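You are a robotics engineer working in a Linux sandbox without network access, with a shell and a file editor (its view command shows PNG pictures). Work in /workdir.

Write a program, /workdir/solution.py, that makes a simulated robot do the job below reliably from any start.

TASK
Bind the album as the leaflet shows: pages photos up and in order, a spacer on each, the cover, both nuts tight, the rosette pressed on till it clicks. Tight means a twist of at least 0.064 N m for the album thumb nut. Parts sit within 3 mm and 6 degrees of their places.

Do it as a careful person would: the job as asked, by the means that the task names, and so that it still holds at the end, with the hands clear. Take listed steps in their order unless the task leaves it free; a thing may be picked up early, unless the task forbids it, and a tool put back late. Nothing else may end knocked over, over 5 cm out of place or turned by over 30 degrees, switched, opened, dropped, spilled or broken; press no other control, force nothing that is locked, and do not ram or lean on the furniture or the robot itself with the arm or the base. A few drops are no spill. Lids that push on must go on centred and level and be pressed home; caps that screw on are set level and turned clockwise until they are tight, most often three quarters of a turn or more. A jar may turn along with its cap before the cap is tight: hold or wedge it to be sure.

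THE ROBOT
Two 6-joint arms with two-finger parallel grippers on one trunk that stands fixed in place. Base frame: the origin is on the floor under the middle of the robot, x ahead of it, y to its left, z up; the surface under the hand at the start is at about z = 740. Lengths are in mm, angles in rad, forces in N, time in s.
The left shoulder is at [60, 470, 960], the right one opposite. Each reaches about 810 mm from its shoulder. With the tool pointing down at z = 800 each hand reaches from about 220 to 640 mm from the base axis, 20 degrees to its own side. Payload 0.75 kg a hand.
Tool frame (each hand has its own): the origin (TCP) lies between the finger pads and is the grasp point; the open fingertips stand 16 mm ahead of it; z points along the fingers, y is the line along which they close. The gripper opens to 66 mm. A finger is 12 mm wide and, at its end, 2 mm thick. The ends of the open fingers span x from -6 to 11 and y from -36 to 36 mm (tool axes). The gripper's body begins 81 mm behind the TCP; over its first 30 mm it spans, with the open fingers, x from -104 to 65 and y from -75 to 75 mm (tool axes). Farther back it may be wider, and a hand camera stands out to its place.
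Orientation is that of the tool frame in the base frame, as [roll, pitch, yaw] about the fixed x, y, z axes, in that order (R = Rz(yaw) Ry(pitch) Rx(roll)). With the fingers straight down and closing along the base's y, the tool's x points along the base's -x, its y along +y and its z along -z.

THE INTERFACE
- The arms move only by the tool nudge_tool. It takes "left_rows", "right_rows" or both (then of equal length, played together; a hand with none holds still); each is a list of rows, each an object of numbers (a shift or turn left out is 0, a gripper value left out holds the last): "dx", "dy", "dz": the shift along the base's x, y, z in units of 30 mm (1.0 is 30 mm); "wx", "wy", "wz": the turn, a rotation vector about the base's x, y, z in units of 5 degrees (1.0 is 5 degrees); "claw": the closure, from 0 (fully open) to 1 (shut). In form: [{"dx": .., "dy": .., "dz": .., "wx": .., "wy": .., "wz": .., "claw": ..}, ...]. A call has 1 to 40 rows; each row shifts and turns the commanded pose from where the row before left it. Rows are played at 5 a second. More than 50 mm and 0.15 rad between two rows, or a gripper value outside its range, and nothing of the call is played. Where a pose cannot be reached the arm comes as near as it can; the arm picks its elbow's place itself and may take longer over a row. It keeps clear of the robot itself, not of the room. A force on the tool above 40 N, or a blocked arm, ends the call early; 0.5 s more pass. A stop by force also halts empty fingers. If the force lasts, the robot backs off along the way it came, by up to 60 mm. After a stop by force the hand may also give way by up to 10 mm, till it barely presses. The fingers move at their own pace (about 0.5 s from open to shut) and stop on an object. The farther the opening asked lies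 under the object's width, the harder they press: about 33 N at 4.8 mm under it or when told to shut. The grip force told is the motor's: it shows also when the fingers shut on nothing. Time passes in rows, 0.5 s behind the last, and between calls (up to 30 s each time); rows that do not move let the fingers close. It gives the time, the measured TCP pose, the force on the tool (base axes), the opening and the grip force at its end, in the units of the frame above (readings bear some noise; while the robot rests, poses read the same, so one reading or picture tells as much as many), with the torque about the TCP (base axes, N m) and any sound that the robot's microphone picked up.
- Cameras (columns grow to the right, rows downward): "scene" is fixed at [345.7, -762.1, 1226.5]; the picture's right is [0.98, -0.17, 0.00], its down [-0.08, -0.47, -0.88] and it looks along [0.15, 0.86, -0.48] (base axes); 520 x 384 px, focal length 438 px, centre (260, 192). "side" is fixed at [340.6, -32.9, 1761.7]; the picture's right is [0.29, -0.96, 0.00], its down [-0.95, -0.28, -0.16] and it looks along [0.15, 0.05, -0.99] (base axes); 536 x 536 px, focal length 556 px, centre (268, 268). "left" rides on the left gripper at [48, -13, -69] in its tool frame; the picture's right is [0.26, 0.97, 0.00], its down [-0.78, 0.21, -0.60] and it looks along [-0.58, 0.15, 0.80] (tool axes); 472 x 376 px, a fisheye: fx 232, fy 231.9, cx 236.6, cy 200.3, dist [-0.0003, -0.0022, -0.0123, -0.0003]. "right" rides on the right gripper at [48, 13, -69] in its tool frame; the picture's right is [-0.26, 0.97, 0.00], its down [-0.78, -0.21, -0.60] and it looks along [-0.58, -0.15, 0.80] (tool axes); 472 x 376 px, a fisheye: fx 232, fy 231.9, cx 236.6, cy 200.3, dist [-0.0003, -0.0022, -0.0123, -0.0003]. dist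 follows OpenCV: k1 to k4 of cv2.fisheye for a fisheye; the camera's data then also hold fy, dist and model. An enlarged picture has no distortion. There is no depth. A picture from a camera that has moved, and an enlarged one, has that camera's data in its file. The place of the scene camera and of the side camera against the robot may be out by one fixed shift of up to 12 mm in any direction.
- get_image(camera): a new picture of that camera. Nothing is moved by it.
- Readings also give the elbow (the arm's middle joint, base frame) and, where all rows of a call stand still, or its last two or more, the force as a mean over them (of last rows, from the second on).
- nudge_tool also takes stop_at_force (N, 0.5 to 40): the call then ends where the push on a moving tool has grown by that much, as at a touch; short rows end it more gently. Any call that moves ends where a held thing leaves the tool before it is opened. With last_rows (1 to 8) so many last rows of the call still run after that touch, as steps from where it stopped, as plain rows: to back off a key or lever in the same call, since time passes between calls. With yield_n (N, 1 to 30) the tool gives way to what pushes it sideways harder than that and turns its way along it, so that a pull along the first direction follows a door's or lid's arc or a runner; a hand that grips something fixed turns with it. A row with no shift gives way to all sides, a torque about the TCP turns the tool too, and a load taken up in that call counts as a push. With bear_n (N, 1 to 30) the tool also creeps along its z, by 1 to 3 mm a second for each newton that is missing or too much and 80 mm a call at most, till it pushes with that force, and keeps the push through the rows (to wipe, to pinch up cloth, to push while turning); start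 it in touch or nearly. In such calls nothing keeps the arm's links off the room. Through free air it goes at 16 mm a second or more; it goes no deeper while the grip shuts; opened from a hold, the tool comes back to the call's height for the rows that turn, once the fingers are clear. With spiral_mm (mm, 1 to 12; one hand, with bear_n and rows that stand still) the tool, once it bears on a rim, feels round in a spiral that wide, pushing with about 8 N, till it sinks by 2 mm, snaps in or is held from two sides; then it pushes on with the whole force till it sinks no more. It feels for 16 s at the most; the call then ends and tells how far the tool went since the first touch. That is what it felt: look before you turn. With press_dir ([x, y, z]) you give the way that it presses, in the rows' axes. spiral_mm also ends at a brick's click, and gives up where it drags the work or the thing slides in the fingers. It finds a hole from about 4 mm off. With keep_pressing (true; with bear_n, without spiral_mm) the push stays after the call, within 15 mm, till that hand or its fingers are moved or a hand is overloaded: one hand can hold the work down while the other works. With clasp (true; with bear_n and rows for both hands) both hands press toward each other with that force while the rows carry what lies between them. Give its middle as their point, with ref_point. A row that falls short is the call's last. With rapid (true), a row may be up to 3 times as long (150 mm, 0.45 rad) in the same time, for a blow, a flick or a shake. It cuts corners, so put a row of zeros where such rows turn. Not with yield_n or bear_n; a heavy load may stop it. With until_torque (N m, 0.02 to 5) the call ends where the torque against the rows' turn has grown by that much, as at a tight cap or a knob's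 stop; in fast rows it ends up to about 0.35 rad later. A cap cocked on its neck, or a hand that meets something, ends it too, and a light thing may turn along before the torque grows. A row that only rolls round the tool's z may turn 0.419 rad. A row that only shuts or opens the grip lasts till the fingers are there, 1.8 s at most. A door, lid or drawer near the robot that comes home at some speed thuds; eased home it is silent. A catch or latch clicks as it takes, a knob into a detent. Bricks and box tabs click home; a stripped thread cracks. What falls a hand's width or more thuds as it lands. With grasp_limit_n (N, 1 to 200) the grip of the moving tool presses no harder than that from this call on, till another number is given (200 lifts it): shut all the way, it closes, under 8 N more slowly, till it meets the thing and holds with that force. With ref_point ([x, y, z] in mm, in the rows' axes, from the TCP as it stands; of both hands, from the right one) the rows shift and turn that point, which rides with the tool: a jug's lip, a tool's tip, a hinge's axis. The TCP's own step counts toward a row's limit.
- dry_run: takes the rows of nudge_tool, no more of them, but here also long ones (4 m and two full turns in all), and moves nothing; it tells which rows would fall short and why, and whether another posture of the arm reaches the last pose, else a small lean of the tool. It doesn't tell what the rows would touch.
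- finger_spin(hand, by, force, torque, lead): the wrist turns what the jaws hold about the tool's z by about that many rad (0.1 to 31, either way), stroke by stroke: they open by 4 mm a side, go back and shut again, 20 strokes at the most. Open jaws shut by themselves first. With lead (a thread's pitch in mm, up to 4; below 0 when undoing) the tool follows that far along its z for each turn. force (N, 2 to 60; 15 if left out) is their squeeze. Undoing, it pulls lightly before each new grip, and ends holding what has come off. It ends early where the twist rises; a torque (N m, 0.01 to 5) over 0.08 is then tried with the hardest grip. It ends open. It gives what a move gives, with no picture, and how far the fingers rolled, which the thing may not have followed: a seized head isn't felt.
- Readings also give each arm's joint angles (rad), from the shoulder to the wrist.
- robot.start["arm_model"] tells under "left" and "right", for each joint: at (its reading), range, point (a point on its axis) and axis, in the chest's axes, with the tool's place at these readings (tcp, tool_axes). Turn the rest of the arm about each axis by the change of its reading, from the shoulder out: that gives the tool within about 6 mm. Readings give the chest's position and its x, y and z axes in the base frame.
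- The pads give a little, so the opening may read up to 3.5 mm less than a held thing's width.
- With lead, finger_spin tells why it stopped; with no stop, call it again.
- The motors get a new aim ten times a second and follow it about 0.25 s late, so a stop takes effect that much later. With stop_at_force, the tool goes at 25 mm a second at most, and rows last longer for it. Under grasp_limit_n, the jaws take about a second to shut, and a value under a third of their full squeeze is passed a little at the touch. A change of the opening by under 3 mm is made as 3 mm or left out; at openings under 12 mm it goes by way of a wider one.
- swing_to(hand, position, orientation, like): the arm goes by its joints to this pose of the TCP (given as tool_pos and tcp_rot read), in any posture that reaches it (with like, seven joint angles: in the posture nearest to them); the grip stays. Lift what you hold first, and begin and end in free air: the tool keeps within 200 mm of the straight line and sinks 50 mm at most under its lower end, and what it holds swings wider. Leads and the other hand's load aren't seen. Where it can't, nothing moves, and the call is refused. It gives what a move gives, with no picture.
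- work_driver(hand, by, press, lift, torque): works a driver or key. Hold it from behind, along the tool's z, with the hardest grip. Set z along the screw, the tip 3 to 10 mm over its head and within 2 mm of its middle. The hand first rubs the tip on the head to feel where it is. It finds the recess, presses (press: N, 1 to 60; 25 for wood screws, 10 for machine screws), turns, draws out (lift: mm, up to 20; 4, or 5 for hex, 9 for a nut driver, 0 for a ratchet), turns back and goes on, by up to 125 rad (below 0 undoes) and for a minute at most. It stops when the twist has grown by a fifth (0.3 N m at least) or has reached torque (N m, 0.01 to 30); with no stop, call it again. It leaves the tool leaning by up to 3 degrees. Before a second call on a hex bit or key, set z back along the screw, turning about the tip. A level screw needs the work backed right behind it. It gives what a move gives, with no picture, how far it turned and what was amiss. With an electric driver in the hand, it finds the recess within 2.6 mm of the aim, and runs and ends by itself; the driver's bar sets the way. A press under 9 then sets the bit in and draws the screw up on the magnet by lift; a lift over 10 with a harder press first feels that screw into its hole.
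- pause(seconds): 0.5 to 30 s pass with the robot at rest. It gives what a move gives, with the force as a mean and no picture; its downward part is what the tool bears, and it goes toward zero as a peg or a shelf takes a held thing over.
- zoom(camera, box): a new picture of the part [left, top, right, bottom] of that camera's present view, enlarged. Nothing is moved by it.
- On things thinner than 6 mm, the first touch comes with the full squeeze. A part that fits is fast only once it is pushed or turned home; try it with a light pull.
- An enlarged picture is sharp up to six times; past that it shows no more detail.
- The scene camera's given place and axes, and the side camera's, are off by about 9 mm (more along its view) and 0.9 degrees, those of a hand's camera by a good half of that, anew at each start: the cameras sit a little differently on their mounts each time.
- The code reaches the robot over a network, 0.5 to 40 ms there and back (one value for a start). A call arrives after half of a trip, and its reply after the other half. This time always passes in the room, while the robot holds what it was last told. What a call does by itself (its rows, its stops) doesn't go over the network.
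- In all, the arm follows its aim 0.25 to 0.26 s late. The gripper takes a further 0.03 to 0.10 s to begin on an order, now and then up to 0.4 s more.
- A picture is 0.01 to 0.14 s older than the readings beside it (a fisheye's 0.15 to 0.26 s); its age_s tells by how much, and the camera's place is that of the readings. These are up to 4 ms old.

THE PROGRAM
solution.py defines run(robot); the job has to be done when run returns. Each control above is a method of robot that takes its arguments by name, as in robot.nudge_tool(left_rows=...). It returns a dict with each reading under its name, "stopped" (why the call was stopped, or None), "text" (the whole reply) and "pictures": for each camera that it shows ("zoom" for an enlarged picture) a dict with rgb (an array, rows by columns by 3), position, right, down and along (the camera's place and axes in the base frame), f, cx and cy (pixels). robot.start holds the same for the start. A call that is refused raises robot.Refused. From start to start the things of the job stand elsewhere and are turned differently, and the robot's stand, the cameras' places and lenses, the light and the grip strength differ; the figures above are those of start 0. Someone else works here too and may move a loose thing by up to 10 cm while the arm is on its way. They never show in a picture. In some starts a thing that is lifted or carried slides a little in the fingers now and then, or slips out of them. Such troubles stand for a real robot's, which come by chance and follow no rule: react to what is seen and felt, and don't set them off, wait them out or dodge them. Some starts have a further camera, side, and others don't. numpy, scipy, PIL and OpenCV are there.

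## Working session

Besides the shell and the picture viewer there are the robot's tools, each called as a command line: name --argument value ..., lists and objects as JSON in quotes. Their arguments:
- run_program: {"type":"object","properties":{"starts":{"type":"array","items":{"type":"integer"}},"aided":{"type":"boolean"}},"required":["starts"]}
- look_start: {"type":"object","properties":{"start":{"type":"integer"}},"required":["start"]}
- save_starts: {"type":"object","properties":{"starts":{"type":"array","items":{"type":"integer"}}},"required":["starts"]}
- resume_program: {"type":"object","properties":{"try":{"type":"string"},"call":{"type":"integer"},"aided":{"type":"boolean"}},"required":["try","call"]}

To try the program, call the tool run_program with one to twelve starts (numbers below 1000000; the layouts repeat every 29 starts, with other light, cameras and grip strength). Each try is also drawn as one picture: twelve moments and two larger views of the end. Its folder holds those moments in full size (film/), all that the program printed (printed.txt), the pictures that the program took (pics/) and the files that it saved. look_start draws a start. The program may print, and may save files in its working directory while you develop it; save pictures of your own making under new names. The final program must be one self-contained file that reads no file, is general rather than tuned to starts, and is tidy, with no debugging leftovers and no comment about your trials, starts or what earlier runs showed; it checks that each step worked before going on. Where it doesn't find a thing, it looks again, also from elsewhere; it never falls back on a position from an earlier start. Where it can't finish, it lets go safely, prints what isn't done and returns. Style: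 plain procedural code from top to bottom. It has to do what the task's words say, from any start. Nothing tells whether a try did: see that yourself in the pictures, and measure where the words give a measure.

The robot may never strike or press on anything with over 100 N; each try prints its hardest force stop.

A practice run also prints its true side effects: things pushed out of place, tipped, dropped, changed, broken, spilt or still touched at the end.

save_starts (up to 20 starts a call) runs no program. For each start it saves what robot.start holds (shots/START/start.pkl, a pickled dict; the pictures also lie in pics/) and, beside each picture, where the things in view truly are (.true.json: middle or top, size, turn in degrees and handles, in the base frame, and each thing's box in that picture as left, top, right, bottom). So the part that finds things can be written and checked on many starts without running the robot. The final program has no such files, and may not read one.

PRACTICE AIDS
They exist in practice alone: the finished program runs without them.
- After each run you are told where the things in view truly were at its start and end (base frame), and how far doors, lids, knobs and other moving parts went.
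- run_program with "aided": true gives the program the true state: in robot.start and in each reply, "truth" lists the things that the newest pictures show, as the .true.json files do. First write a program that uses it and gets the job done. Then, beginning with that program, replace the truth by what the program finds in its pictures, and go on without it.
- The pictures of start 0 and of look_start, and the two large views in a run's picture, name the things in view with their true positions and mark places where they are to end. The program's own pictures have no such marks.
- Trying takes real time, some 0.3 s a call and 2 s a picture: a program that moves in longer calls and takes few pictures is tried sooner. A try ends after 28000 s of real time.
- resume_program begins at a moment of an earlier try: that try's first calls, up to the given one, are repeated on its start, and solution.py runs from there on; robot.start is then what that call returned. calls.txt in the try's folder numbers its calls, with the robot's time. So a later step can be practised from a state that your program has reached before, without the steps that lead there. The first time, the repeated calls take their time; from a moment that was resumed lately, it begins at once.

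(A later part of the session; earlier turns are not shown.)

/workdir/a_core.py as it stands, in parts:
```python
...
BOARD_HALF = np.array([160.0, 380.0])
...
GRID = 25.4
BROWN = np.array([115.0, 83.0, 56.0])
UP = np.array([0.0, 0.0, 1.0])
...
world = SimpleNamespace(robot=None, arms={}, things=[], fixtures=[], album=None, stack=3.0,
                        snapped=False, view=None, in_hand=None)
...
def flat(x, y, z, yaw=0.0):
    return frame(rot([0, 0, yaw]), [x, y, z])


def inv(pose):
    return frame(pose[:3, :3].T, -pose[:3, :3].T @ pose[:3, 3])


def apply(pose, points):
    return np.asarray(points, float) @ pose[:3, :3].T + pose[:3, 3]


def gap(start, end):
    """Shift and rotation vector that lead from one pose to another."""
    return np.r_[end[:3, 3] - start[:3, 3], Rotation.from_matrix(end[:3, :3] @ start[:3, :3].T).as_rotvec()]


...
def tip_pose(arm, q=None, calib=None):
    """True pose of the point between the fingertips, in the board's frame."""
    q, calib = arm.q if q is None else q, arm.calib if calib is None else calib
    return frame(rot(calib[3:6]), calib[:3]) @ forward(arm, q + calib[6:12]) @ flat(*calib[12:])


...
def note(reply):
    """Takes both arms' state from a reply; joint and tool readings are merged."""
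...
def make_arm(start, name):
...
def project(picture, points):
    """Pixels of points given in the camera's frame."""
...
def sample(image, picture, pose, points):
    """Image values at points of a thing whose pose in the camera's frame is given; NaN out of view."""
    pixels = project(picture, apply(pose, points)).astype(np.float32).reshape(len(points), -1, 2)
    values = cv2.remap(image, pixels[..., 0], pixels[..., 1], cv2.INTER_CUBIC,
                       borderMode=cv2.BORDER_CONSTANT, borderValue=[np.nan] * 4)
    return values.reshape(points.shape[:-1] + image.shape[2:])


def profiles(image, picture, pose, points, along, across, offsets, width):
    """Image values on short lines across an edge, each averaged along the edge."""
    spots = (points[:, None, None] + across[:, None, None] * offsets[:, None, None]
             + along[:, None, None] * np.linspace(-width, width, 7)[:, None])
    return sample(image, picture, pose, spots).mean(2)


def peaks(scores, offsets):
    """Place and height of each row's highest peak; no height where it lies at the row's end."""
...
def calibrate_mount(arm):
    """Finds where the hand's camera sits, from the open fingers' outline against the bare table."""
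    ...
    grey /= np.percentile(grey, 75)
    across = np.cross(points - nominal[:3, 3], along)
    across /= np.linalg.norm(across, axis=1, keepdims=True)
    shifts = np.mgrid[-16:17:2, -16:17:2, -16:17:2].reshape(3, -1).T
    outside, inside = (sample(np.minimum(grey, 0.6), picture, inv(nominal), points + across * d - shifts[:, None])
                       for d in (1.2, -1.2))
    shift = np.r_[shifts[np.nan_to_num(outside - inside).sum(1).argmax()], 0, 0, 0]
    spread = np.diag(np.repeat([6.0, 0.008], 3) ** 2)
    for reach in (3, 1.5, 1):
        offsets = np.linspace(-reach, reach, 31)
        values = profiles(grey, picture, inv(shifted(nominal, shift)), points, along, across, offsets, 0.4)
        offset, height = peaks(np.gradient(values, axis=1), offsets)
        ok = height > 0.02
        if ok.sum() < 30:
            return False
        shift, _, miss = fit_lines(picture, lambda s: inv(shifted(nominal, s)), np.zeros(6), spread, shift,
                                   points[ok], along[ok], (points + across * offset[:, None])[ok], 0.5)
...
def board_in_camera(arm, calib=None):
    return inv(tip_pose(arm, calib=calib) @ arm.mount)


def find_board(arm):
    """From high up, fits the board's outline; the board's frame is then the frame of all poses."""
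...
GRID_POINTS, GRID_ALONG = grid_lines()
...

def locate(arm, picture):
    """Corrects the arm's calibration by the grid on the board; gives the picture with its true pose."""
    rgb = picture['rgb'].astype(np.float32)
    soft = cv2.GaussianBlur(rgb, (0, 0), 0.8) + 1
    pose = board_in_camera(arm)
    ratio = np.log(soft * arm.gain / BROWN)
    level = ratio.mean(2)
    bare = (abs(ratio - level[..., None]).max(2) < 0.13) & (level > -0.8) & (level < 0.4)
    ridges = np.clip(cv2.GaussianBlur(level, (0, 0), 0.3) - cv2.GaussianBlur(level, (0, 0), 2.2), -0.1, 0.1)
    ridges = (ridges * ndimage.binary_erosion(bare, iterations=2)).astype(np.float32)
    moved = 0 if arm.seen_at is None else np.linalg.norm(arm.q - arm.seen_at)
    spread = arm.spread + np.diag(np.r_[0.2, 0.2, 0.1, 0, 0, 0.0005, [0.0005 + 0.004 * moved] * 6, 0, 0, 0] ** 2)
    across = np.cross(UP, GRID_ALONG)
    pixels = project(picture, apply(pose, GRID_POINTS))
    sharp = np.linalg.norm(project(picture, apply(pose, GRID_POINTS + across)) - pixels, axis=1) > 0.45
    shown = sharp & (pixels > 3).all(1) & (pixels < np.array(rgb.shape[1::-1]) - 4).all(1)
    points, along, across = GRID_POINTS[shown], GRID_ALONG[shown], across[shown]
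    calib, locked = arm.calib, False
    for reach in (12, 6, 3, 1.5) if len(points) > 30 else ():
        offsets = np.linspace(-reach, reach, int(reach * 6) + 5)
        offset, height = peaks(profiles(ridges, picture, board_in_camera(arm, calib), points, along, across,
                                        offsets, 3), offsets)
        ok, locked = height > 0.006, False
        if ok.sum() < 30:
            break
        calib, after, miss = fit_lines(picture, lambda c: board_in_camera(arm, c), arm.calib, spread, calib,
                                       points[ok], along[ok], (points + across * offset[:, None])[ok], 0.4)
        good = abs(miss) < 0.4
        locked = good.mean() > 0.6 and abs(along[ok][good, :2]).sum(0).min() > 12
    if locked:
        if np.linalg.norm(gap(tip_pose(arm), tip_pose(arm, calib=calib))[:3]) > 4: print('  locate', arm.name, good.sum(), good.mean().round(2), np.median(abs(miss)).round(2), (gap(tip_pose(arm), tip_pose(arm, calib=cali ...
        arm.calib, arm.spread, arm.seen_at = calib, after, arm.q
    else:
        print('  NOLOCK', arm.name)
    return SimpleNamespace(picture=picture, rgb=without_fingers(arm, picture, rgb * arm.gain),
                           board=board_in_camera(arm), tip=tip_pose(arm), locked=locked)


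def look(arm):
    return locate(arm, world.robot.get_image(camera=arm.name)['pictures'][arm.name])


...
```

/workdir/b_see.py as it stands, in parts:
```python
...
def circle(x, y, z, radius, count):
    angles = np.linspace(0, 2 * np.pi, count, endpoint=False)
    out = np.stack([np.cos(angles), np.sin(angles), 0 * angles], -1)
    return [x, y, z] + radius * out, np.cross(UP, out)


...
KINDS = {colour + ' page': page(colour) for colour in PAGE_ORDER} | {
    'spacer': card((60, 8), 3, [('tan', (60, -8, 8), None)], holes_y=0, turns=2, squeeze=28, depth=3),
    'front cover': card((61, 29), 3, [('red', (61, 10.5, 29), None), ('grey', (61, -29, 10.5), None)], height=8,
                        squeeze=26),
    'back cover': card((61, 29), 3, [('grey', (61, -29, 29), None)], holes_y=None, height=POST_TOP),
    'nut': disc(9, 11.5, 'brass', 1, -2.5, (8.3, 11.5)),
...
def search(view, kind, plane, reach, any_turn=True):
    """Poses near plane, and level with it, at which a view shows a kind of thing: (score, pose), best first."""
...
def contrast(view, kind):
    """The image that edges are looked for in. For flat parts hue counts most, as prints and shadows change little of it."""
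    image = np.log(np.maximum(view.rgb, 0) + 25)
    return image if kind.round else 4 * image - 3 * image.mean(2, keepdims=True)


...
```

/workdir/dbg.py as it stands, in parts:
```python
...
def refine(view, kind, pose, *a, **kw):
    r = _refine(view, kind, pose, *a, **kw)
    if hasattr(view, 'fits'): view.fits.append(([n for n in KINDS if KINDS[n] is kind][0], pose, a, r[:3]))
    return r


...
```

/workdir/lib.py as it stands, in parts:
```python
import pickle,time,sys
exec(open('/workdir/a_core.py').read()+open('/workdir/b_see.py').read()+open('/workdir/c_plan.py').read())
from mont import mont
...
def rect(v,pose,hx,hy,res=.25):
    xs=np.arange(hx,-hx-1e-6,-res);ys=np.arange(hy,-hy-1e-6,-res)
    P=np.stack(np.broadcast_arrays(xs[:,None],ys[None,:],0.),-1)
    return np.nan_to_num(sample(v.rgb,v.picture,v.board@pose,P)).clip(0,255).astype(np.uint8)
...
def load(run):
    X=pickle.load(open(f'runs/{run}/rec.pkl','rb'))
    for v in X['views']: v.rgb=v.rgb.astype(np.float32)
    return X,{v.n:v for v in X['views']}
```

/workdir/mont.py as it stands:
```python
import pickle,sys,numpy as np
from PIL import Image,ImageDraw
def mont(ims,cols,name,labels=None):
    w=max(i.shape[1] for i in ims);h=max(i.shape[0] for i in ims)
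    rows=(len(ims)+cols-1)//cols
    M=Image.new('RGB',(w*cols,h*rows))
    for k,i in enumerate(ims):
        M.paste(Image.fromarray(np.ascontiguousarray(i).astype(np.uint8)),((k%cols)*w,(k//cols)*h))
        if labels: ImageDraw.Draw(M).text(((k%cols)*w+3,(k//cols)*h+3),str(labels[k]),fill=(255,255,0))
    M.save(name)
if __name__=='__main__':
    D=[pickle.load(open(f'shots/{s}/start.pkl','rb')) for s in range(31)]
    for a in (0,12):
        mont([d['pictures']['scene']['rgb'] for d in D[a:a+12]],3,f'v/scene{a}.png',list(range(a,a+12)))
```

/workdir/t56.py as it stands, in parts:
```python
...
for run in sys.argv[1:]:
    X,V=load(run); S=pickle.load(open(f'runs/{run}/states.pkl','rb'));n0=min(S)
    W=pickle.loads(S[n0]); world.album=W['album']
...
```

```bash
cd /workdir && for s in 4 5 9; do echo == $s; grep -E "touch|dragged|LEANING|found.*True|release|plan" runs/035_start$s/printed.txt | sed "s/('ack cover'.*//" | cut -c1-200 | head -34; done
```

```text
== 4
  plan red page 0.0 left (31, 0, 0) 0.0 None
  plan red page 0.0 left (31, 0, 0) 1.0 None
  plan red page 0.0 left (31, 0, 0) 1.0 None
  release [-0.6 -0.9  1.7 -6.4 -6.2 -8. ]
 touch left [ 0.   1.1 -2.2  2.3  1.1  4.7] [('lbum page', [511.0, 103.0, 752.0], -90.0, 8, [746.0, 759.0]), 
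 dragged (0, -12) 2 None [  0.7 -11.3  -1.7   0.1  -2.3   2.7] [-2.3, 2.1, 1.0] [('lbum page', [511.0, 103.0, 752.0], -90.0, 8, [746.0, 759.0]), 
 touch left [  1.5  -1.7   2.4  -3.5 -12.   -2.2] [('lbum page', [511.0, 103.0, 752.0], -90.0, 8, [746.0, 759.0]), 
 dragged (0, 12) 5 None [  1.5   4.3   2.5 -12.5 -16.8  -7.9] [-0.8, -1.1, 2.2] [('lbum page', [511.0, 103.0, 752.0], -90.0, 8, [746.0, 759.0]), 
 touch left [  1.8  -1.1   2.8  -4.7 -12.3  -3.5] [('lbum page', [511.0, 103.0, 752.0], -90.0, 8, [746.0, 759.0]), 
 dragged (15, 0) 4 None [ 14.9  -4.7   3.5  -4.7 -11.3  -3.4] [-3.1, 2.9, 4.4] [('lbum page', [513.0, 103.0, 752.0], -90.0, 8, [746.0, 759.0]), 
 touch left [ 0.  -1.3  1.1 -2.5 -3.  -2.6] [('lbum page', [513.0, 103.0, 752.0], -90.0, 8, [746.0, 759.0]), 
 dragged (-15, 0) 1 3 [ -2.1  -0.8   1.  -23.5 -36.1   0.7] [7.1, -4.9, 6.6] [('lbum page', [513.0, 103.0, 752.0], -90.0, 8, [746.0, 759.0]), 
  plan spacer 6.0 right (31, 0, 0) 0.0 (array([-125.,  -67.,    0.]), np.float64(0.0))
  release [ 0.5  0.4  5.2  4.   0.9 -0.3]
  plan spacer 0.0 left (31, 0, 0) 0.0 None
  plan spacer 10.3 left (18, 0, 0) 0.0 None
  plan spacer 3.6 left (25, 0, 0) 0.0 None
  plan spacer 9.0 left (18, 0, 0) 0.0 None
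  plan spacer 4.2 left (25, 0, 0) 1.0 None
  plan spacer 9.6 left (18, 0, 0) 0.0 None
  plan spacer 4.2 left (25, 0, 0) 0.0 None
  plan spacer 8.9 left (18, 0, 0) 0.0 None
  plan spacer 4.4 left (25, 0, 0) 0.0 None
== 5
  plan red page 3.5 left (36, -24, 0) -0.0 None
  release [-0.3 -1.5  7.5 -7.8 -3.8 -4.8]
 touch left [ 1.3 -1.1  4.3 -6.6 -7.6 -2. ] [('lbum page', [554.0, 81.0, 748.0], -90.0, 0, [746.0, 751.0]), 
 dragged (0, -12) 2 None [ 6.1 -8.6  4.2 -6.4 -8.4  6.7] [-2.9, 4.7, 2.2] [('lbum page', [555.0, 81.0, 748.0], -90.0, 0, [746.0, 751.0]), 
 touch left [ 1.6 -1.6  2.7 -5.2 -8.6  1.1] [('lbum page', [555.0, 80.0, 748.0], -90.0, 0, [746.0, 751.0]), 
 dragged (0, 12) 5 None [ -0.8   3.    2.8 -11.2 -15.6 -13.6] [0.6, -2.0, 2.9] [('lbum page', [555.0, 81.0, 748.0], -90.0, 0, [746.0, 751.0]), 
 touch left [ 0.9 -1.8  2.7 -3.5 -7.8 -5.4] [('lbum page', [555.0, 81.0, 748.0], -90.0, 0, [746.0, 751.0]), 
 dragged (15, 0) 4 None [ 12.1  -7.8   2.7  -8.2  -8.8 -16.8] [2.8, -5.5, 3.9] [('lbum page', [556.0, 80.0, 748.0], -90.0, 0, [746.0, 751.0]), 
 touch left [ 1.1 -1.5  3.  -2.6 -3.4 -1. ] [('lbum page', [556.0, 80.0, 748.0], -90.0, 0, [746.0, 751.0]), 
 dragged (-15, 0) 1 3 [  0.6  -1.9   2.8 -35.7 -40.9   0.5] [9.7, -6.6, 7.3] [('lbum page', [556.0, 80.0, 748.0], -90.0, 0, [746.0, 751.0]), 
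  plan spacer 7.1 right (39, -34, 0) 0.0 None
  release [ 0.4  0.   4.1 -0.9  0.7  0.9]
 touch right [ 0.6 -1.1  0.7  0.9 -0.2 -5.3] [('cer strip', [557.0, -80.0, 747.0], -90.0, 0, [746.0, 749.0]), 
 dragged (0, -12) 2 None [-0.8 -7.   0.6  6.1 -6.3  9.2] [-0.9, -0.5, 1.7] [('cer strip', [557.0, -81.0, 747.0], -90.0, 0, [746.0, 749.0]), 
 touch right [ 2.   0.6 -0.2  4.2 -6.6  5.3] [('cer strip', [557.0, -81.0, 747.0], -90.0, 0, [746.0, 749.0]), 
 dragged (0, 12) 5 None [  6.2   8.6   0.1   3.6  -9.4 -12. ] [3.0, 3.4, 3.0] [('cer strip', [558.0, -80.0, 747.0], -90.0, 0, [746.0, 749.0]), 
 touch right [ 1.6  1.4 -0.   5.7 -6.5  0.6] [('cer strip', [557.0, -80.0, 747.0], -90.0, 0, [746.0, 749.0]), 
 dragged (15, 0) 4 None [12.8  5.   0.5  4.4 -2.5  7.8] [-0.7, -0.5, 1.9] [('cer strip', [559.0, -79.0, 747.0], -90.0, 0, [746.0, 749.0]), 
 touch right [ 0.6  0.3  0.5  2.8 -6.4  3.1] [('cer strip', [559.0, -79.0, 747.0], -90.0, 0, [746.0, 749.0]), 
 dragged (-15, 0) 1 3 [ -0.6   0.1  -0.4  23.5 -42.3  -4.5] [2.9, 1.1, 6.7] [('cer strip', [559.0, -79.0, 747.0], -90.0, 0, [746.0, 749.0]), 
  plan red page 1.1 left (36, -12, 0) 0.0 None
LEANING [('lbum page', [553.0, 34.0, 770.0], -90.0, 54, [746.0, 794.0]), 
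  found red page True 0.9 [-51.   20.1   8.2] [ 1. 28.]
 touch left [  7.    3.3  10.4  -1.7 -19.    5. ] [('lbum page', [556.0, 30.0, 772.0], -90.0, 63, [746.0, 798.0]), 
 dragged (0, 25) 4 None [-0.3 21.2 -1.4 -4.9 -9.9 -5.2] [3.6, -5.7, -0.1] [('lbum page', [556.0, 30.0, 772.0], -90.0, 63, [746.0, 798.0]), 
  found red page True 0.91 [-43.   10.3   6.5] [ 3. 31.]
 touch left [ 16.2  12.4  11.1 -13.9 -21.4  30. ] [('lbum page', [562.0, 26.0, 772.0], -90.0, 63, [746.0, 798.0]), 
 dragged (0, 25) 4 None [  1.7  19.6   2.3  -9.1 -15.9  -5.8] [5.6, -5.7, 3.7] [('lbum page', [561.0, 26.0, 772.0], -90.0, 63, [746.0, 798.0]), 
  found red page True 1.0 [-46.9  17.3  16. ] [ 4. 39.]
== 9
  plan red page 0.0 left (31, 0, 0) -0.0 None
  release [-0.7 -1.2  5.8 -6.9 -3.2 -6.9]
 touch left [  1.9  -1.2   2.9  -5.5 -10.6   1. ] [('lbum page', [504.0, 130.0, 748.0], -90.0, 0, [746.0, 751.0]), 
 dragged (0, -12) 2 None [ 6.5 -7.3  2.9 -1.4 -9.1  8.5] [-0.5, 1.1, 3.4] [('lbum page', [505.0, 129.0, 748.0], -90.0, 0, [746.0, 751.0]), 
 touch left [  3.3  -1.8   2.9 -11.9 -13.3   0.1] [('lbum page', [505.0, 129.0, 748.0], -90.0, 0, [746.0, 751.0]), 
 dragged (0, 12) 5 None [  0.9   2.9   2.9 -14.9 -16.5 -14.9] [1.0, -2.8, 3.6] [('lbum page', [505.0, 129.0, 748.0], -90.0, 0, [746.0, 751.0]), 
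 touch left [  4.   -2.1   3.  -12.2 -16.2  -2.5] [('lbum page', [506.0, 129.0, 748.0], -90.0, 0, [746.0, 751.0]), 
 dragged (15, 0) 4 None [ 13.6  -7.5   2.8 -11.7 -10.1 -11.2] [-3.2, 1.1, 4.4] [('lbum page', [507.0, 128.0, 748.0], -90.0, 0, [746.0, 751.0]), 
 touch left [  2.1  -0.1   3.4  -6.  -10.3   2.6] [('lbum page', [507.0, 128.0, 748.0], -90.0, 0, [746.0, 751.0]), 
 dragged (-15, 0) 1 3 [  2.   -1.5   2.8 -32.6 -46.9  17.3] [8.2, -4.6, 7.8] [('lbum page', [507.0, 128.0, 748.0], -90.0, 0, [746.0, 751.0]), 
  plan spacer 7.4 right (31, 0, 0) 0.0 (array([-216., -170.,   -6.]), np.float64(-52.0))
  release [-0.6  0.2  4.8 -1.5 -1.6  1.3]
  plan spacer 0.2 left (31, 0, 0) -52.0 None
  release [  7.8 -11.1  50.4 -64.8 -43.7   2. ]
 touch left [ 0.3 -0.6 -1.3 -5.7 -6.   1.8] [('cer strip', [515.0, -40.0, 747.0], -89.0, 0, [746.0, 749.0]), 
 dragged (0, -12) 2 None [  2.2 -10.   -0.7  -1.3  -0.4   6.6] [0.2, 1.8, 0.1] [('cer strip', [516.0, -47.0, 747.0], -89.0, 0, [746.0, 749.0]), 
 touch right [ 0.8  0.8  0.3  1.4 -5.9  2.3] [('cer strip', [516.0, -47.0, 747.0], -89.0, 0, [746.0, 749.0]), 
 dragged (0, 12) 5 None [ 1.8 11.5 -2.3 -1.4 -2.1 -2.3] [-1.1, -0.6, 1.6] [('cer strip', [517.0, -46.0, 747.0], -89.0, 0, [746.0, 749.0]), 
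 touch right [ 0.   0.3 -4.8  0.5  1.  -1. ] [('cer strip', [517.0, -46.0, 747.0], -89.0, 0, [746.0, 749.0]), 
 dragged (15, 0) 4 None [13.   0.6 -2.9 -1.5  4.2 -1.6] [-3.0, -2.9, 1.1] [('cer strip', [519.0, -46.0, 747.0], -89.0, 0, [746.0, 749.0]), 
 touch right [-1.  -0.6 -3.  -5.2  6.3 -3.4] [('cer strip', [519.0, -46.0, 747.0], -89.0, 0, [746.0, 749.0]), 
 dragged (-15, 0) 1 3 [ -3.   -1.2  -4.5  18.6 -24.6  -7.8] [7.9, 6.9, 5.2] [('cer strip', [519.0, -46.0, 747.0], -89.0, 0, [746.0, 749.0]), 
  plan red page 1.9 left (31, -12, 0) 0.0 None
  found red page True 0.98 [-59.5  33.1   3.3] [ 0. 38.]
LEANING [('lbum page', [505.0, 88.0, 769.0], -90.0, 49, [746.0, 791.0]), 
 touch left [  8.2   4.3   6.4  -5.1 -13.8   4.9] [('lbum page', [506.0, 85.0, 770.0], -90.0, 52, [746.0, 793.0]), 
 dragged (0, 25) 4 None [  0.4  13.9   6.4 -17.6 -19.3 -21.3] [-1.6, -0.5, 5.3] [('lbum page', [506.0, 85.0, 770.0], -90.0, 53, [746.0, 794.0]), 
  found red page True 0.98 [-49.9  18.5  14.2] [-0. 37.]
 touch left [  8.8   5.8  11.4   4.2 -15.1   9.2] [('lbum page', [510.0, 81.0, 771.0], -90.0, 58, [746.0, 796.0]), 
 dragged (0, 25) 4 None [-1.2 20.3 -3.9 -4.6 -3.2 -6.6] [4.4, -6.3, -0.2] [('lbum page', [510.0, 81.0, 771.0], -90.0, 59, [746.0, 796.0]), 
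  found red page True 0.98 [-37.6   9.5   4.4] [ 4. 31.]
```

```bash
cd /workdir && sed -n '/CHECKPOINT prepare/,/touch/p' runs/035_start4/printed.txt | cut -c1-180; sed -n '/plan spacer 6.0/,/plan spacer 3.6/p' runs/035_start4/printed.txt | cut -c1-180; echo ==== 9;  sed -n '/plan spacer 7.4/,/touch/p' runs/035_start9/printed.txt | cut -c1-180
```

```text
CHECKPOINT prepare call 51 real 88
  plan red page 0.0 left (31, 0, 0) 0.0 None
  NOLOCK left
  sight red page 0.59 [ 5.1 -2.3 -0.  38.8 11.6  0.7]
  LOOK FOR red page [ 48. 242.  32.]
  NOLOCK left
  found red page False 1.0 [ 61.9 293.    1.8] [1. 3.]
  plan red page 0.0 left (31, 0, 0) 1.0 None
  NOLOCK left
  sight red page 0.94 [ -9.9   3.1  -2.3  22.5 -32.3  -1.1]
  pick red page [-0.4  0.4 -0.9  2.   0.7  2.5] [-0.3  0.4 -1.1  2.   0.7  2.5] 26.8
  plan red page 0.0 left (31, 0, 0) 1.0 None
  NOLOCK left
  sight red page 0.96 [ -0.1   8.7  -0.6  18.  -27.8  -8.2]
  pick red page [ 0.7 -0.3  1.5 -0.8  0.1 -0.8] [-0.3  0.2  0.9  2.2  5.7 -0.8] 55.0
  release [-0.6 -0.9  1.7 -6.4 -6.2 -8. ]
 touch left [ 0.   1.1 -2.2  2.3  1.1  4.7] [('lbum page', [511.0, 103.0, 752.0], -90.0, 8, [746.0, 759.0]), ('ack cover', [505.0, 50.0, 765.0], -90.0, 0, [746.0, 784.0])]
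  plan spacer 6.0 right (31, 0, 0) 0.0 (array([-125.,  -67.,    0.]), np.float64(0.0))
  sight spacer 0.98 [-0.3 -0.1  0.3 -1.  -7.1 -1.4]
  pick spacer [-0.3  0.8  0.5  4.3  0.1  1.6] [-0.1  0.3  0.5  1.7 -1.7  3.7] 14.8
  release [ 0.5  0.4  5.2  4.   0.9 -0.3]
  plan spacer 0.0 left (31, 0, 0) 0.0 None
  NOLOCK left
  sight spacer 1.0 [ 7.5 18.7 -5.3  7.4  1.4  2.2]
  pick spacer [ 1.1 -0.1  0.8  1.  -0.3  0.9] [ 0.6  0.1  0.2  3.   0.7 -1. ] 0.0
  plan spacer 10.3 left (18, 0, 0) 0.0 None
  NOLOCK left
  sight spacer 1.0 [  2.4   1.4  -3.6  -6.2 -11.6  -0.7]
  pick spacer [ 0.9  0.3  0.   4.2 -1.1  4.3] [ 0.8  0.3 -0.2  4.4 -0.9  4.3] 0.0
  plan spacer 3.6 left (25, 0, 0) 0.0 None
==== 9
  plan spacer 7.4 right (31, 0, 0) 0.0 (array([-216., -170.,   -6.]), np.float64(-52.0))
  sight spacer 1.0 [-0.1  0.  -0.3  0.9 -8.3 -2.9]
  pick spacer [ 0.6  1.4  2.   5.4 -2.3  4.6] [ 0.4  0.8  1.7  5.2 -1.2  0.6] 14.8
  release [-0.6  0.2  4.8 -1.5 -1.6  1.3]
  plan spacer 0.2 left (31, 0, 0) -52.0 None
  sight spacer 0.97 [-0.7 -3.9 -0.1  1.2 -1.2 -1.7]
  pick spacer [-0.1 -0.1 -0.6 18.1  9.5  4.9] [-0.3  0.9 -1.2 23.8  9.6  5.3] 14.8
  release [  7.8 -11.1  50.4 -64.8 -43.7   2. ]
 touch left [ 0.3 -0.6 -1.3 -5.7 -6.   1.8] [('cer strip', [515.0, -40.0, 747.0], -89.0, 0, [746.0, 749.0]), ('ack cover', [505.0, 50.0, 765.0], -90.0, 0, [746.0, 784.0])]
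```

```bash
cd /workdir; for r in runs/033_* runs/034_*; do echo $r $(grep -E "found (nut|rosette)" $r/printed.txt | head -3 | awk '{print $2,$4,$5}' | tr '\n' ' ') '|' $(grep -E "sight (nut|rosette)" $r/printed.txt | head -8 | awk '{print substr($2,1,1) $3}' | tr '\n' ' '); done
```

```text
runs/033_start1 nut 1.0 [-115.4 nut 1.0 [-134.2 rosette 0.68 [ | n1.0 n0.9 r1.0 r0.99
runs/033_start11 nut 1.0 [ nut 1.0 [-124. rosette 1.0 [ | n1.0 n0.95 n0.88 r1.0 r0 r0 r0.99 r0.98
runs/033_start13 nut 1.0 [-111.4 rosette 0.59 [ rosette 0.42 [ | n1.0
runs/033_start16 nut 1.0 [-146.8 nut 1.0 [-106.8 rosette 0.54 [ |
runs/033_start27 nut 0.95 [-128. nut 1.0 [-169.1 rosette 1.0 [ | n1.0 n1.0 n0.92 n1.0 r0.99 r0.99
runs/033_start3 rosette 0.46 [ rosette 0.27 [ nut 0.75 [ | n1.0 n0 n0 n0.3 n0.38 n0.32 n0.32 n0.3
runs/033_start6 nut 0.95 [ nut 1.0 [ rosette 1.0 [ | n1.0 n1.0 n0 n1.0
runs/033_start8 nut 1.0 [-193.4 nut 1.0 [ rosette 1.0 [ |
runs/034_start12 nut 1.0 [-83.4 rosette 0.95 [ nut 1.0 [-151.2 |
runs/034_start19 nut 1.0 [ rosette 0.96 [ nut 1.0 [ | n1.0 n0.42 n0.28 n0.25 n0.25 n1.0 n1.0 n0.3
runs/034_start23 nut 1.0 [ nut 1.0 [ rosette 0.94 [ | n1.0 n0.68 n0.68 n0.62 n0.52 n0.6 n0.6 n0.52
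runs/034_start32 nut 1.0 [ rosette 1.0 [ nut 0.95 [-70.2 | n1.0 n0.28
runs/034_start35 nut 1.0 [ nut 1.0 [ rosette 1.0 [ |
runs/034_start37 nut 1.0 [-193.1 nut 1.0 [ rosette 1.0 [ |
runs/034_start4 nut 1.0 [ nut 1.0 [ rosette 1.0 [ | n0.98 n0.95 n0.9 r1.0 r1.0 r1.0
runs/034_start42 nut 1.0 [-111.3 rosette 1.0 [ nut 1.0 [-152.3 | n1.0
runs/034_start45 nut 1.0 [-147. nut 1.0 [-107.2 rosette 1.0 [ | n1.0
runs/034_start5 nut 1.0 [-111.2 nut 1.0 [-223. rosette 1.0 [ | n1.0 n1.0 n0.4 n0.62 n0.32 n0.3 n0.28 n1.0
runs/034_start7 nut 1.0 [-177.4 nut 0.98 [ rosette 0.96 [ |
runs/034_start9 nut 1.0 [-126.2 nut 0.98 [ rosette 0.96 [ | n1.0 n1.0 n1.0 n1.0 n0.48 n0.25 n1.0 n0.45
```

```bash
cd /workdir && cat > t61.py <<'E'
from lib import *
def detail(view, kind, pose):
    image=contrast(view,kind)
    points, along = kind.edges
    across = np.cross(along, UP)
    offsets = np.arange(-1.2, 1.21, 0.2)
    values = profiles(image, view.picture, view.board@pose, points, along, across, offsets, 0.8)
    slope = np.linalg.norm(ndimage.gaussian_filter1d(values, 1.5, axis=1, order=1, mode='nearest'), axis=-1)
    offset, height = peaks(slope * np.exp(-0.3 * (offsets / 1.2) ** 2), offsets)
    return offset,height,np.nan_to_num(slope).max(1)
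X,V=load('034_start32')
k=KINDS['nut']
for n,g in ((45,flat(-229,-424,0)),(80,flat(-228,-423,0)),(95,flat(-70,320,21))):
    v=V[n]
    p,q=refine(v,k,[g],3,.03)[0]
    print(n,q,p[:3,3]); o,h,m=detail(v,k,p); print((h*1000).round()); print((m*1000).round()); print(o.round(1))
    print([(round(float(s),2),p[:2,3].round()) for s,p in search(v,k,g,20)])
E
python3 t61.py
```

```text
45 0.575 [-228.47 -424.9     0.82]
[16. 22. 25. 24. 24. 28. 30. 46. 61. 69. 74. 73. 76. 73. 68. 63. 58. 51. 38. 30. 26. 23. 18. 13. 10. 11. 11. 10. 10.  8.  6.  5.  5.  4.  3.  3.  4.  5.  7. 11.]
[17. 22. 25. 24. 25. 30. 35. 52. 63. 71. 74. 74. 76. 74. 68. 63. 58. 51. 38. 30. 26. 23. 18. 13. 10. 11. 11. 10. 10.  8.  6.  6.  5.  5.  4.  3.  4.  6.  7. 11.]
[ 0.1  0.   0.2  0.3  0.4  0.6 -0.8 -0.7 -0.4 -0.3 -0.1 -0.1  0.1  0.1  0.2  0.2  0.1  0.1  0.   0.1  0.   0.1  0.1  0.  -0.2 -0.1 -0.2 -0.2 -0.2 -0.3 -0.3 -0.3 -0.6 -0.8 -0.8  0.5  0.4  0.4  0.3
  0.2]
[(0.41, array([-229., -424.]))]
80 0.575 [-229.17 -423.07   -0.08]
[15. 16. 21. 31. 37. 38. 38. 33. 45. 61. 70. 70. 69. 71. 68. 66. 67. 65. 60. 50. 39. 28. 22. 18. 13.  9.  6.  4.  3.  2.  3.  4.  3.  3.  5.  6.  6.  9. 11. 13.]
[15. 16. 21. 31. 37. 39. 40. 36. 51. 66. 73. 71. 70. 71. 69. 67. 67. 66. 60. 50. 39. 28. 22. 18. 13.  9.  6.  4.  3.  3.  4.  4.  3.  3.  5.  6.  6.  9. 11. 13.]
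[-0.   0.1 -0.1 -0.   0.   0.1  0.4  0.6 -0.7 -0.6 -0.4 -0.2 -0.2 -0.1  0.1  0.1  0.2  0.2  0.2  0.  -0.   0.  -0.1 -0.1 -0.1  0.2  0.1  0.3  0.5  0.4  0.5  0.6  0.5 -0.1 -0.1 -0.1  0.4  0.3  0.2
  0.1]
[(0.71, array([-228., -423.]))]
95 0.875 [-69.1  320.4   20.04]
[ 63.  65.  68.  72.  70.  51.  16.  13.  16.   9.  11.  12.  16.   6.  31.  69.  89.  80.  67.  58.  58.  61.  71.  80.  78.  56.  82. 101. 103. 121. 135. 133. 124. 124.  88.  69.  74.  71.  61.
  58.]
[ 66.  68.  70.  72.  70.  51.  17.  13.  17.   9.  12.  13.  17.   6.  33.  70.  89.  82.  72.  62.  62.  68.  77.  83.  78.  61.  88. 101. 105. 129. 145. 140. 124. 128.  94.  70.  74.  72.  61.
  60.]
[-0.4 -0.4 -0.3 -0.2 -0.1 -0.2 -0.6 -0.4 -0.2 -0.4  0.7  0.6  0.5 -0.8  0.5  0.2 -0.  -0.2 -0.6 -0.5 -0.6 -0.7 -0.6 -0.4 -0.1  0.6  0.5  0.1 -0.2 -0.5 -0.6 -0.4 -0.   0.4  0.5 -0.1 -0.1  0.1  0.
 -0.3]
[(0.48, array([-74., 322.]))]
```

```bash
cd /workdir && cat > t62.py <<'E'
from lib import *
import glob
def outline_shift(picture, pose, side):
    points = np.moveaxis(np.mgrid[-220:221:2, -440:441:2, 0:1][..., 0], 0, -1)
    outside = (abs(points[16:-16, 16:-16, :2]) - BOARD_HALF).max(-1)
    scores = cv2.matchTemplate(np.nan_to_num(sample(side, picture, pose, points)),
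                               (-np.sign(outside) * (abs(outside) < 26)).astype(np.float32), cv2.TM_CCORR)
    shifts = points[0, 0, :2] * 0 + np.moveaxis(np.mgrid[-32:33:2, -32:33:2], 0, -1)
    scores -= 8 * np.linalg.norm(shifts, axis=-1)
    return shifts[np.unravel_index(scores.argmax(), scores.shape)], scores.max()-scores[16,16]
for run in sys.argv[1:]:
    X,V=load(run); S=pickle.load(open(f'runs/{run}/states.pkl','rb'))
    out=[]
    for v in X['views']:
        if v.tip[2,3]<80: continue
        raw=v.picture['rgb'].astype(np.float32)
        m=np.isfinite(v.rgb[...,0]); gain=v.rgb[m].sum(0)/raw[m].sum(0)
        soft = cv2.GaussianBlur(raw, (0, 0), 0.8) + 1
        ratio = np.log(soft * gain / BROWN); level = ratio.mean(2)
        bare = (abs(ratio - level[..., None]).max(2) < 0.13) & (level > -0.8) & (level < 0.4)
        side=bare.astype(np.float32)-(ratio[...,2]>0.8)
        t0=time.time()
        a=outline_shift(v.picture,v.board,side)[0]; b=outline_shift(v.picture,v.board@flat(12,-12,0),side)[0]+[12,-12]
        out.append('%s%d%s:%s%s'%(v.arm[0],v.tip[2,3],'' if v.locked else 'N',a.tolist(),b.tolist() if abs(a-b).max()>2 else ''))
        if len(out)>15: break
    print(run,' '.join(out).replace(', ',','), round(time.time()-t0,2))
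E
python3 t62.py 034_start7 035_start4 034_start32 034_start23 034_start5 034_start37 034_start35 034_start19 035_start9
```

```text
034_start7 r181:[0,0] l180:[-2,4] l161:[-28,12][-20,12] l158N:[8,32][8,20] r162:[0,0] r158:[-2,0] l89N:[8,-22] l89N:[6,-16] l91N:[6,-8] l90N:[6,-14] 0.01
035_start4 r181:[0,0] l187:[0,0] l162:[-26,10][-20,10] l152:[0,30][0,20] r159:[0,0] r158:[0,0] r157:[0,0] l87:[6,32][6,20] l88N:[-12,32][-12,20] l96:[2,32][2,-44] l90:[0,32][2,-44] l92:[0,32][0,-44] l90:[0,32][0,-42] 0.01
034_start32 r180:[-2,0] l184:[-2,2] l161:[-2,2] l158:[0,0] r162:[-2,-4] r158:[-2,2] r157:[-2,0] r158:[-2,-2][-2,-8] r158:[0,0] l160:[-2,4] r157:[-2,-2] l150:[-2,0] l150:[-2,0] r151:[-2,-4] r149:[-2,2] r148:[-2,2] 0.01
034_start23 r184:[-2,0] l182:[-2,2] l159:[14,0] l166:[-2,2] r161:[0,-2] r161:[-2,0] r157:[0,0] l88:[-2,4] l90:[-2,4] r91:[0,-2] r140:[-2,0] r89:[-2,0] r140:[-2,0] r90:[-2,0] r139:[-2,-4] l158:[0,0] 0.01
034_start5 r181:[0,0] l185:[0,2] l161:[-2,2] l161:[-2,0] r161:[-2,-2] r161:[-2,0] r155:[0,0] r87:[0,-2] r139:[0,0] l158:[-2,0] l158:[-2,0] r159:[-2,-2] r155:[-2,0] r153:[0,0] r157:[-4,-2][-4,-6] r158:[-2,0][-2,-12] 0.01
034_start37 r184:[-2,2] l180:[0,2] l161:[-2,0] l161:[0,0] r159:[-2,0] r163:[-2,0] r164:[-2,0] l88:[0,4] 0.01
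034_start35 r181:[0,0] l179:[0,2] l161:[0,2] l162:[0,2] r160:[0,0] r155:[0,0] r155:[0,0] l91:[0,4] l90N:[2,-2] l90:[0,2] l89:[0,2] l139:[0,2] l160:[0,2] l156:[0,0] r156:[0,2] r158:[0,0] 0.01
034_start19 r180:[0,0] l183:[-2,2] l161:[-14,2] l154:[0,0] r160:[0,0] r158:[-2,0] r159:[-2,0] r87:[0,0] r138:[0,-2] r89:[0,0][0,-8] r134:[0,-2] l155:[0,0] l155:[0,0] r161:[0,0] r161:[0,0] r158:[-2,0] 0.01
035_start9 r179:[0,0] l177:[-2,4] l163:[0,2] l160:[0,2] r159:[0,0] r158:[0,0] l89:[-2,8] l90:[-2,12] l90:[-2,8] l90:[-2,12] l89:[0,2] l113:[-2,2] l141:[-2,2] l162:[0,2] l161:[0,2] r156:[0,0] 0.01
```

```bash
cd /workdir && cat > t63.py <<'E'
from lib import *
ims=[]
for run in sys.argv[1:]:
    X,V=load(run); v=X['views'][2]
    I=rect(v,flat(0,200,0),230,260,1).copy()
    cv2.rectangle(I,(260-180,230-160),(520,230+160),(0,255,255),1)
    ims.append(I)
mont(ims,4,'v/b.png',sys.argv[1:])
E
python3 t63.py 034_start23 034_start19 034_start7 034_start32
```

```text
(no output)
```

View /workdir/v/b.png

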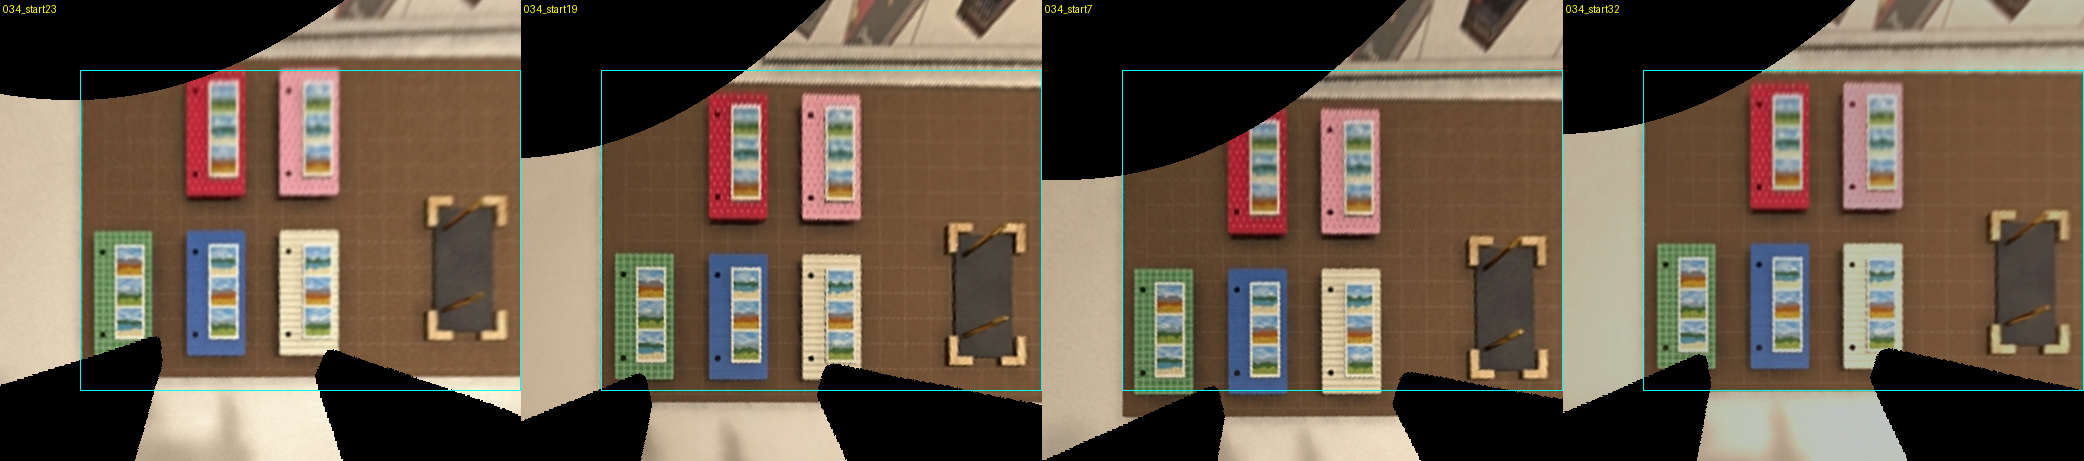

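```bash
cd /workdir && python3 - <<'E'
s=open('a_core.py').read()
s=s.replace('''def locate(arm, picture):
    """Corrects''','''def outline_shift(picture, pose, inside):
    """How far the board shows from where it should; inside is 1 for its bare top and -1 for the table."""
    points = np.moveaxis(np.mgrid[-220:221:2, -440:441:2, 0:1][..., 0], 0, -1)
    beyond = (abs(points[16:-16, 16:-16, :2]) - BOARD_HALF).max(-1)
    scores = cv2.matchTemplate(np.nan_to_num(sample(inside, picture, pose, points)),
                               (-np.sign(beyond) * (abs(beyond) < 26)).astype(np.float32), cv2.TM_CCORR)
    shifts = np.moveaxis(np.mgrid[-32:33:2, -32:33:2], 0, -1)
    return shifts[np.unravel_index((scores - 8 * np.linalg.norm(shifts, axis=-1)).argmax(), scores.shape)]


def locate(arm, picture):
    """Corrects''')
s=s.replace('''    across = np.cross(UP, GRID_ALONG)
    pixels = project(picture, apply(pose, GRID_POINTS))''','''    calib, locked = arm.calib.copy(), False
    if tip_pose(arm)[2, 3] > 100:
        calib[:2] -= outline_shift(picture, pose, bare.astype(np.float32) - (ratio[..., 2] > 0.8))
    across, pose = np.cross(UP, GRID_ALONG), board_in_camera(arm, calib)
    pixels = project(picture, apply(pose, GRID_POINTS))''')
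s=s.replace('''    calib, locked = arm.calib, False
    for reach''','''    for reach''')
s=s.replace('''        good = abs(miss) < 0.4
        locked = good.mean() > 0.6 and abs(along[ok][good, :2]).sum(0).min() > 12
''','''        good, ways = abs(miss) < 0.4, along[ok, :2] > 0.5
        locked = (ways[good].sum(0) > np.maximum(0.55 * ways.sum(0), 12)).all()
        arm.dbg = (ways[good].sum(0), ways.sum(0))
''')
open('a_core.py','w').write(s)
E
cat > t64.py <<'E'
from lib import *
import io,contextlib
class R:
    def zoom(s,**k): return s.r
    get_image=zoom
N=int(sys.argv[1])
for run in sys.argv[2:]:
    X=pickle.load(open(f'runs/{run}/rec.pkl','rb')); V={v.n:v for v in X['views']}
    world.robot=R(); world.arms={n:make_arm(X['start'],n) for n in ('right','left')}; note(X['start'])
    out=[];cnt=0;nl=0;old_nl=0
    for n,(k,kw,r) in enumerate(X['rec'],1):
        if 'left_tool_pos' in r: note(r)
        world.robot.r=r
        if kw.get('camera') not in world.arms: continue
        arm=world.arms[kw['camera']]; arm.dbg=None
        with contextlib.redirect_stdout(io.StringIO()):
            if k=='zoom': calibrate_mount(arm); continue
            if arm.seen_at is None:
                ok=find_board(arm); out.append('B%d'%ok); continue
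            before=tip_pose(arm); v=look(arm)
        d=np.linalg.norm(gap(before,v.tip)[:3]); e=np.linalg.norm(gap(V[n].tip,v.tip)[:3]) if n in V else -1
        nl+=not v.locked; old_nl+= n in V and not V[n].locked
        if not v.locked or d>6 or e>2: out.append('%d%s%d:%s d%.0f e%.0f %s'%(n,arm.name[0],v.tip[2,3],'' if v.locked else 'NO',d,e,'' if arm.dbg is None else np.ravel(arm.dbg).tolist()))
        cnt+=1
        if cnt>=N: break
    print(run,cnt,'nolock',nl,'old',old_nl,' | '.join(out[:14]))
E
python3 t64.py 30 034_start7 035_start4 034_start32 034_start23 034_start5 034_start37 034_start35 034_start19 035_start9 034_start4 034_start9 035_start5
```

```text
034_start7 12 nolock 0 old 9 B1 | B1 | 25l159: d24 e33 [116, 181, 140, 197] | 28l145: d24 e26 [172, 264, 194, 283] | 41l43: d11 e20 [99, 134, 111, 147] | 45l72: d0 e20 [125, 196, 145, 206] | 48l41: d2 e24 [113, 154, 122, 167] | 52l72: d1 e24 [150, 212, 168, 223] | 55l40: d1 e24 [110, 151, 119, 163] | 59l73: d1 e24 [159, 215, 177, 229] | 62l41: d1 e24 [122, 151, 128, 162] | 66l73: d0 e24 [151, 203, 167, 223]
035_start4 26 nolock 2 old 14 B1 | B1 | 25l159: d24 e32 [125, 192, 154, 202] | 28l153: d22 e24 [175, 296, 209, 303] | 44l65:NO d0 e29 [95, 21, 139, 49] | 48l97:NO d0 e28 [124, 9, 182, 27] | 51l68: d8 e28 [156, 230, 180, 241] | 54l40: d10 e51 [111, 158, 123, 162] | 58l95: d1 e49 [144, 225, 152, 229] | 61l33: d2 e56 [95, 137, 101, 143] | 68l33: d1 e55 [99, 150, 101, 151] | 86l99: d7 e25 [148, 231, 165, 239] | 97l92: d1 e25 [174, 240, 184, 245] | 108l94: d1 e25 [164, 239, 187, 252]
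034_start32 30 nolock 2 old 0 B1 | B1 | 25l161: d6 e0 [115, 168, 147, 174] | 112l29:NO d0 e1 [19, 145, 114, 149] | 114l22:NO d0 e2 [4, 131, 25, 146]
034_start23 30 nolock 1 old 0 B1 | B1 | 25l161: d12 e13 [106, 147, 128, 168] | 28l166: d3 e5 [129, 187, 146, 223] | 98l34:NO d0 e2 [3, 123, 64, 147]
034_start5 30 nolock 0 old 0 B1 | B1
034_start37 19 nolock 0 old 0 B1 | B1
034_start35 30 nolock 3 old 2 B1 | B1 | 109l90:NO d0 e0 [4, 150, 15, 172] | 112l64:NO d0 e0 [5, 178, 15, 203] | 115l36: d6 e0 [114, 182, 127, 211] | 132l46:NO d0 e1 [69, 145, 138, 156]
034_start19 30 nolock 0 old 0 B1 | B1 | 25l159: d10 e11 [115, 172, 145, 182]
035_start9 30 nolock 0 old 0 B1 | B1
034_start4 30 nolock 1 old 1 B1 | B1 | 25l157:NO d0 e0 [21, 189, 43, 206] | 28l155: d12 e0 [182, 275, 193, 284]
034_start9 30 nolock 0 old 0 B1 | B1
035_start5 30 nolock 0 old 0 B1 | B1
```

```bash
cd /workdir && cat > t65.py <<'E'
from lib import *
ims=[]
for a in sys.argv[1:]:
    run,n=a.split(':')
    X,V=load(run); v=V[int(n)]
    c=(inv(v.board)[:2,3]/GRID).round()*GRID
    I=rect(v,flat(*c,0),130,130,.5).copy()
    I=np.clip(I.astype(float)*1.8,0,255).astype(np.uint8)
    for i in range(-5,6):
        for j in range(-5,6): cv2.circle(I,(int(260-j*50.8),int(260-i*50.8)),1,(0,255,255),-1)
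    ims.append(I); print([ (k,len(kw.get('left_rows',[])),r.get('clock')) for k,kw,r in X['rec'][int(n)-3:int(n)]], v.picture.get('age_s'))
mont(ims,4,'v/b.png',sys.argv[1:])
E
python3 t65.py 034_start32:112 034_start23:98 034_start35:109 034_start4:25
```

```text
[('nudge_tool', 40, 223.8), ('nudge_tool', 14, 227.2), ('get_image', 0, None)] 0.206
[('nudge_tool', 40, 195.4), ('nudge_tool', 15, 198.9), ('get_image', 0, None)] 0.238
[('nudge_tool', 13, 241.6), ('swing_to', 0, 242.3), ('get_image', 0, None)] 0.187
[('nudge_tool', 14, 40.1), ('swing_to', 0, 40.9), ('get_image', 0, None)] 0.226
```

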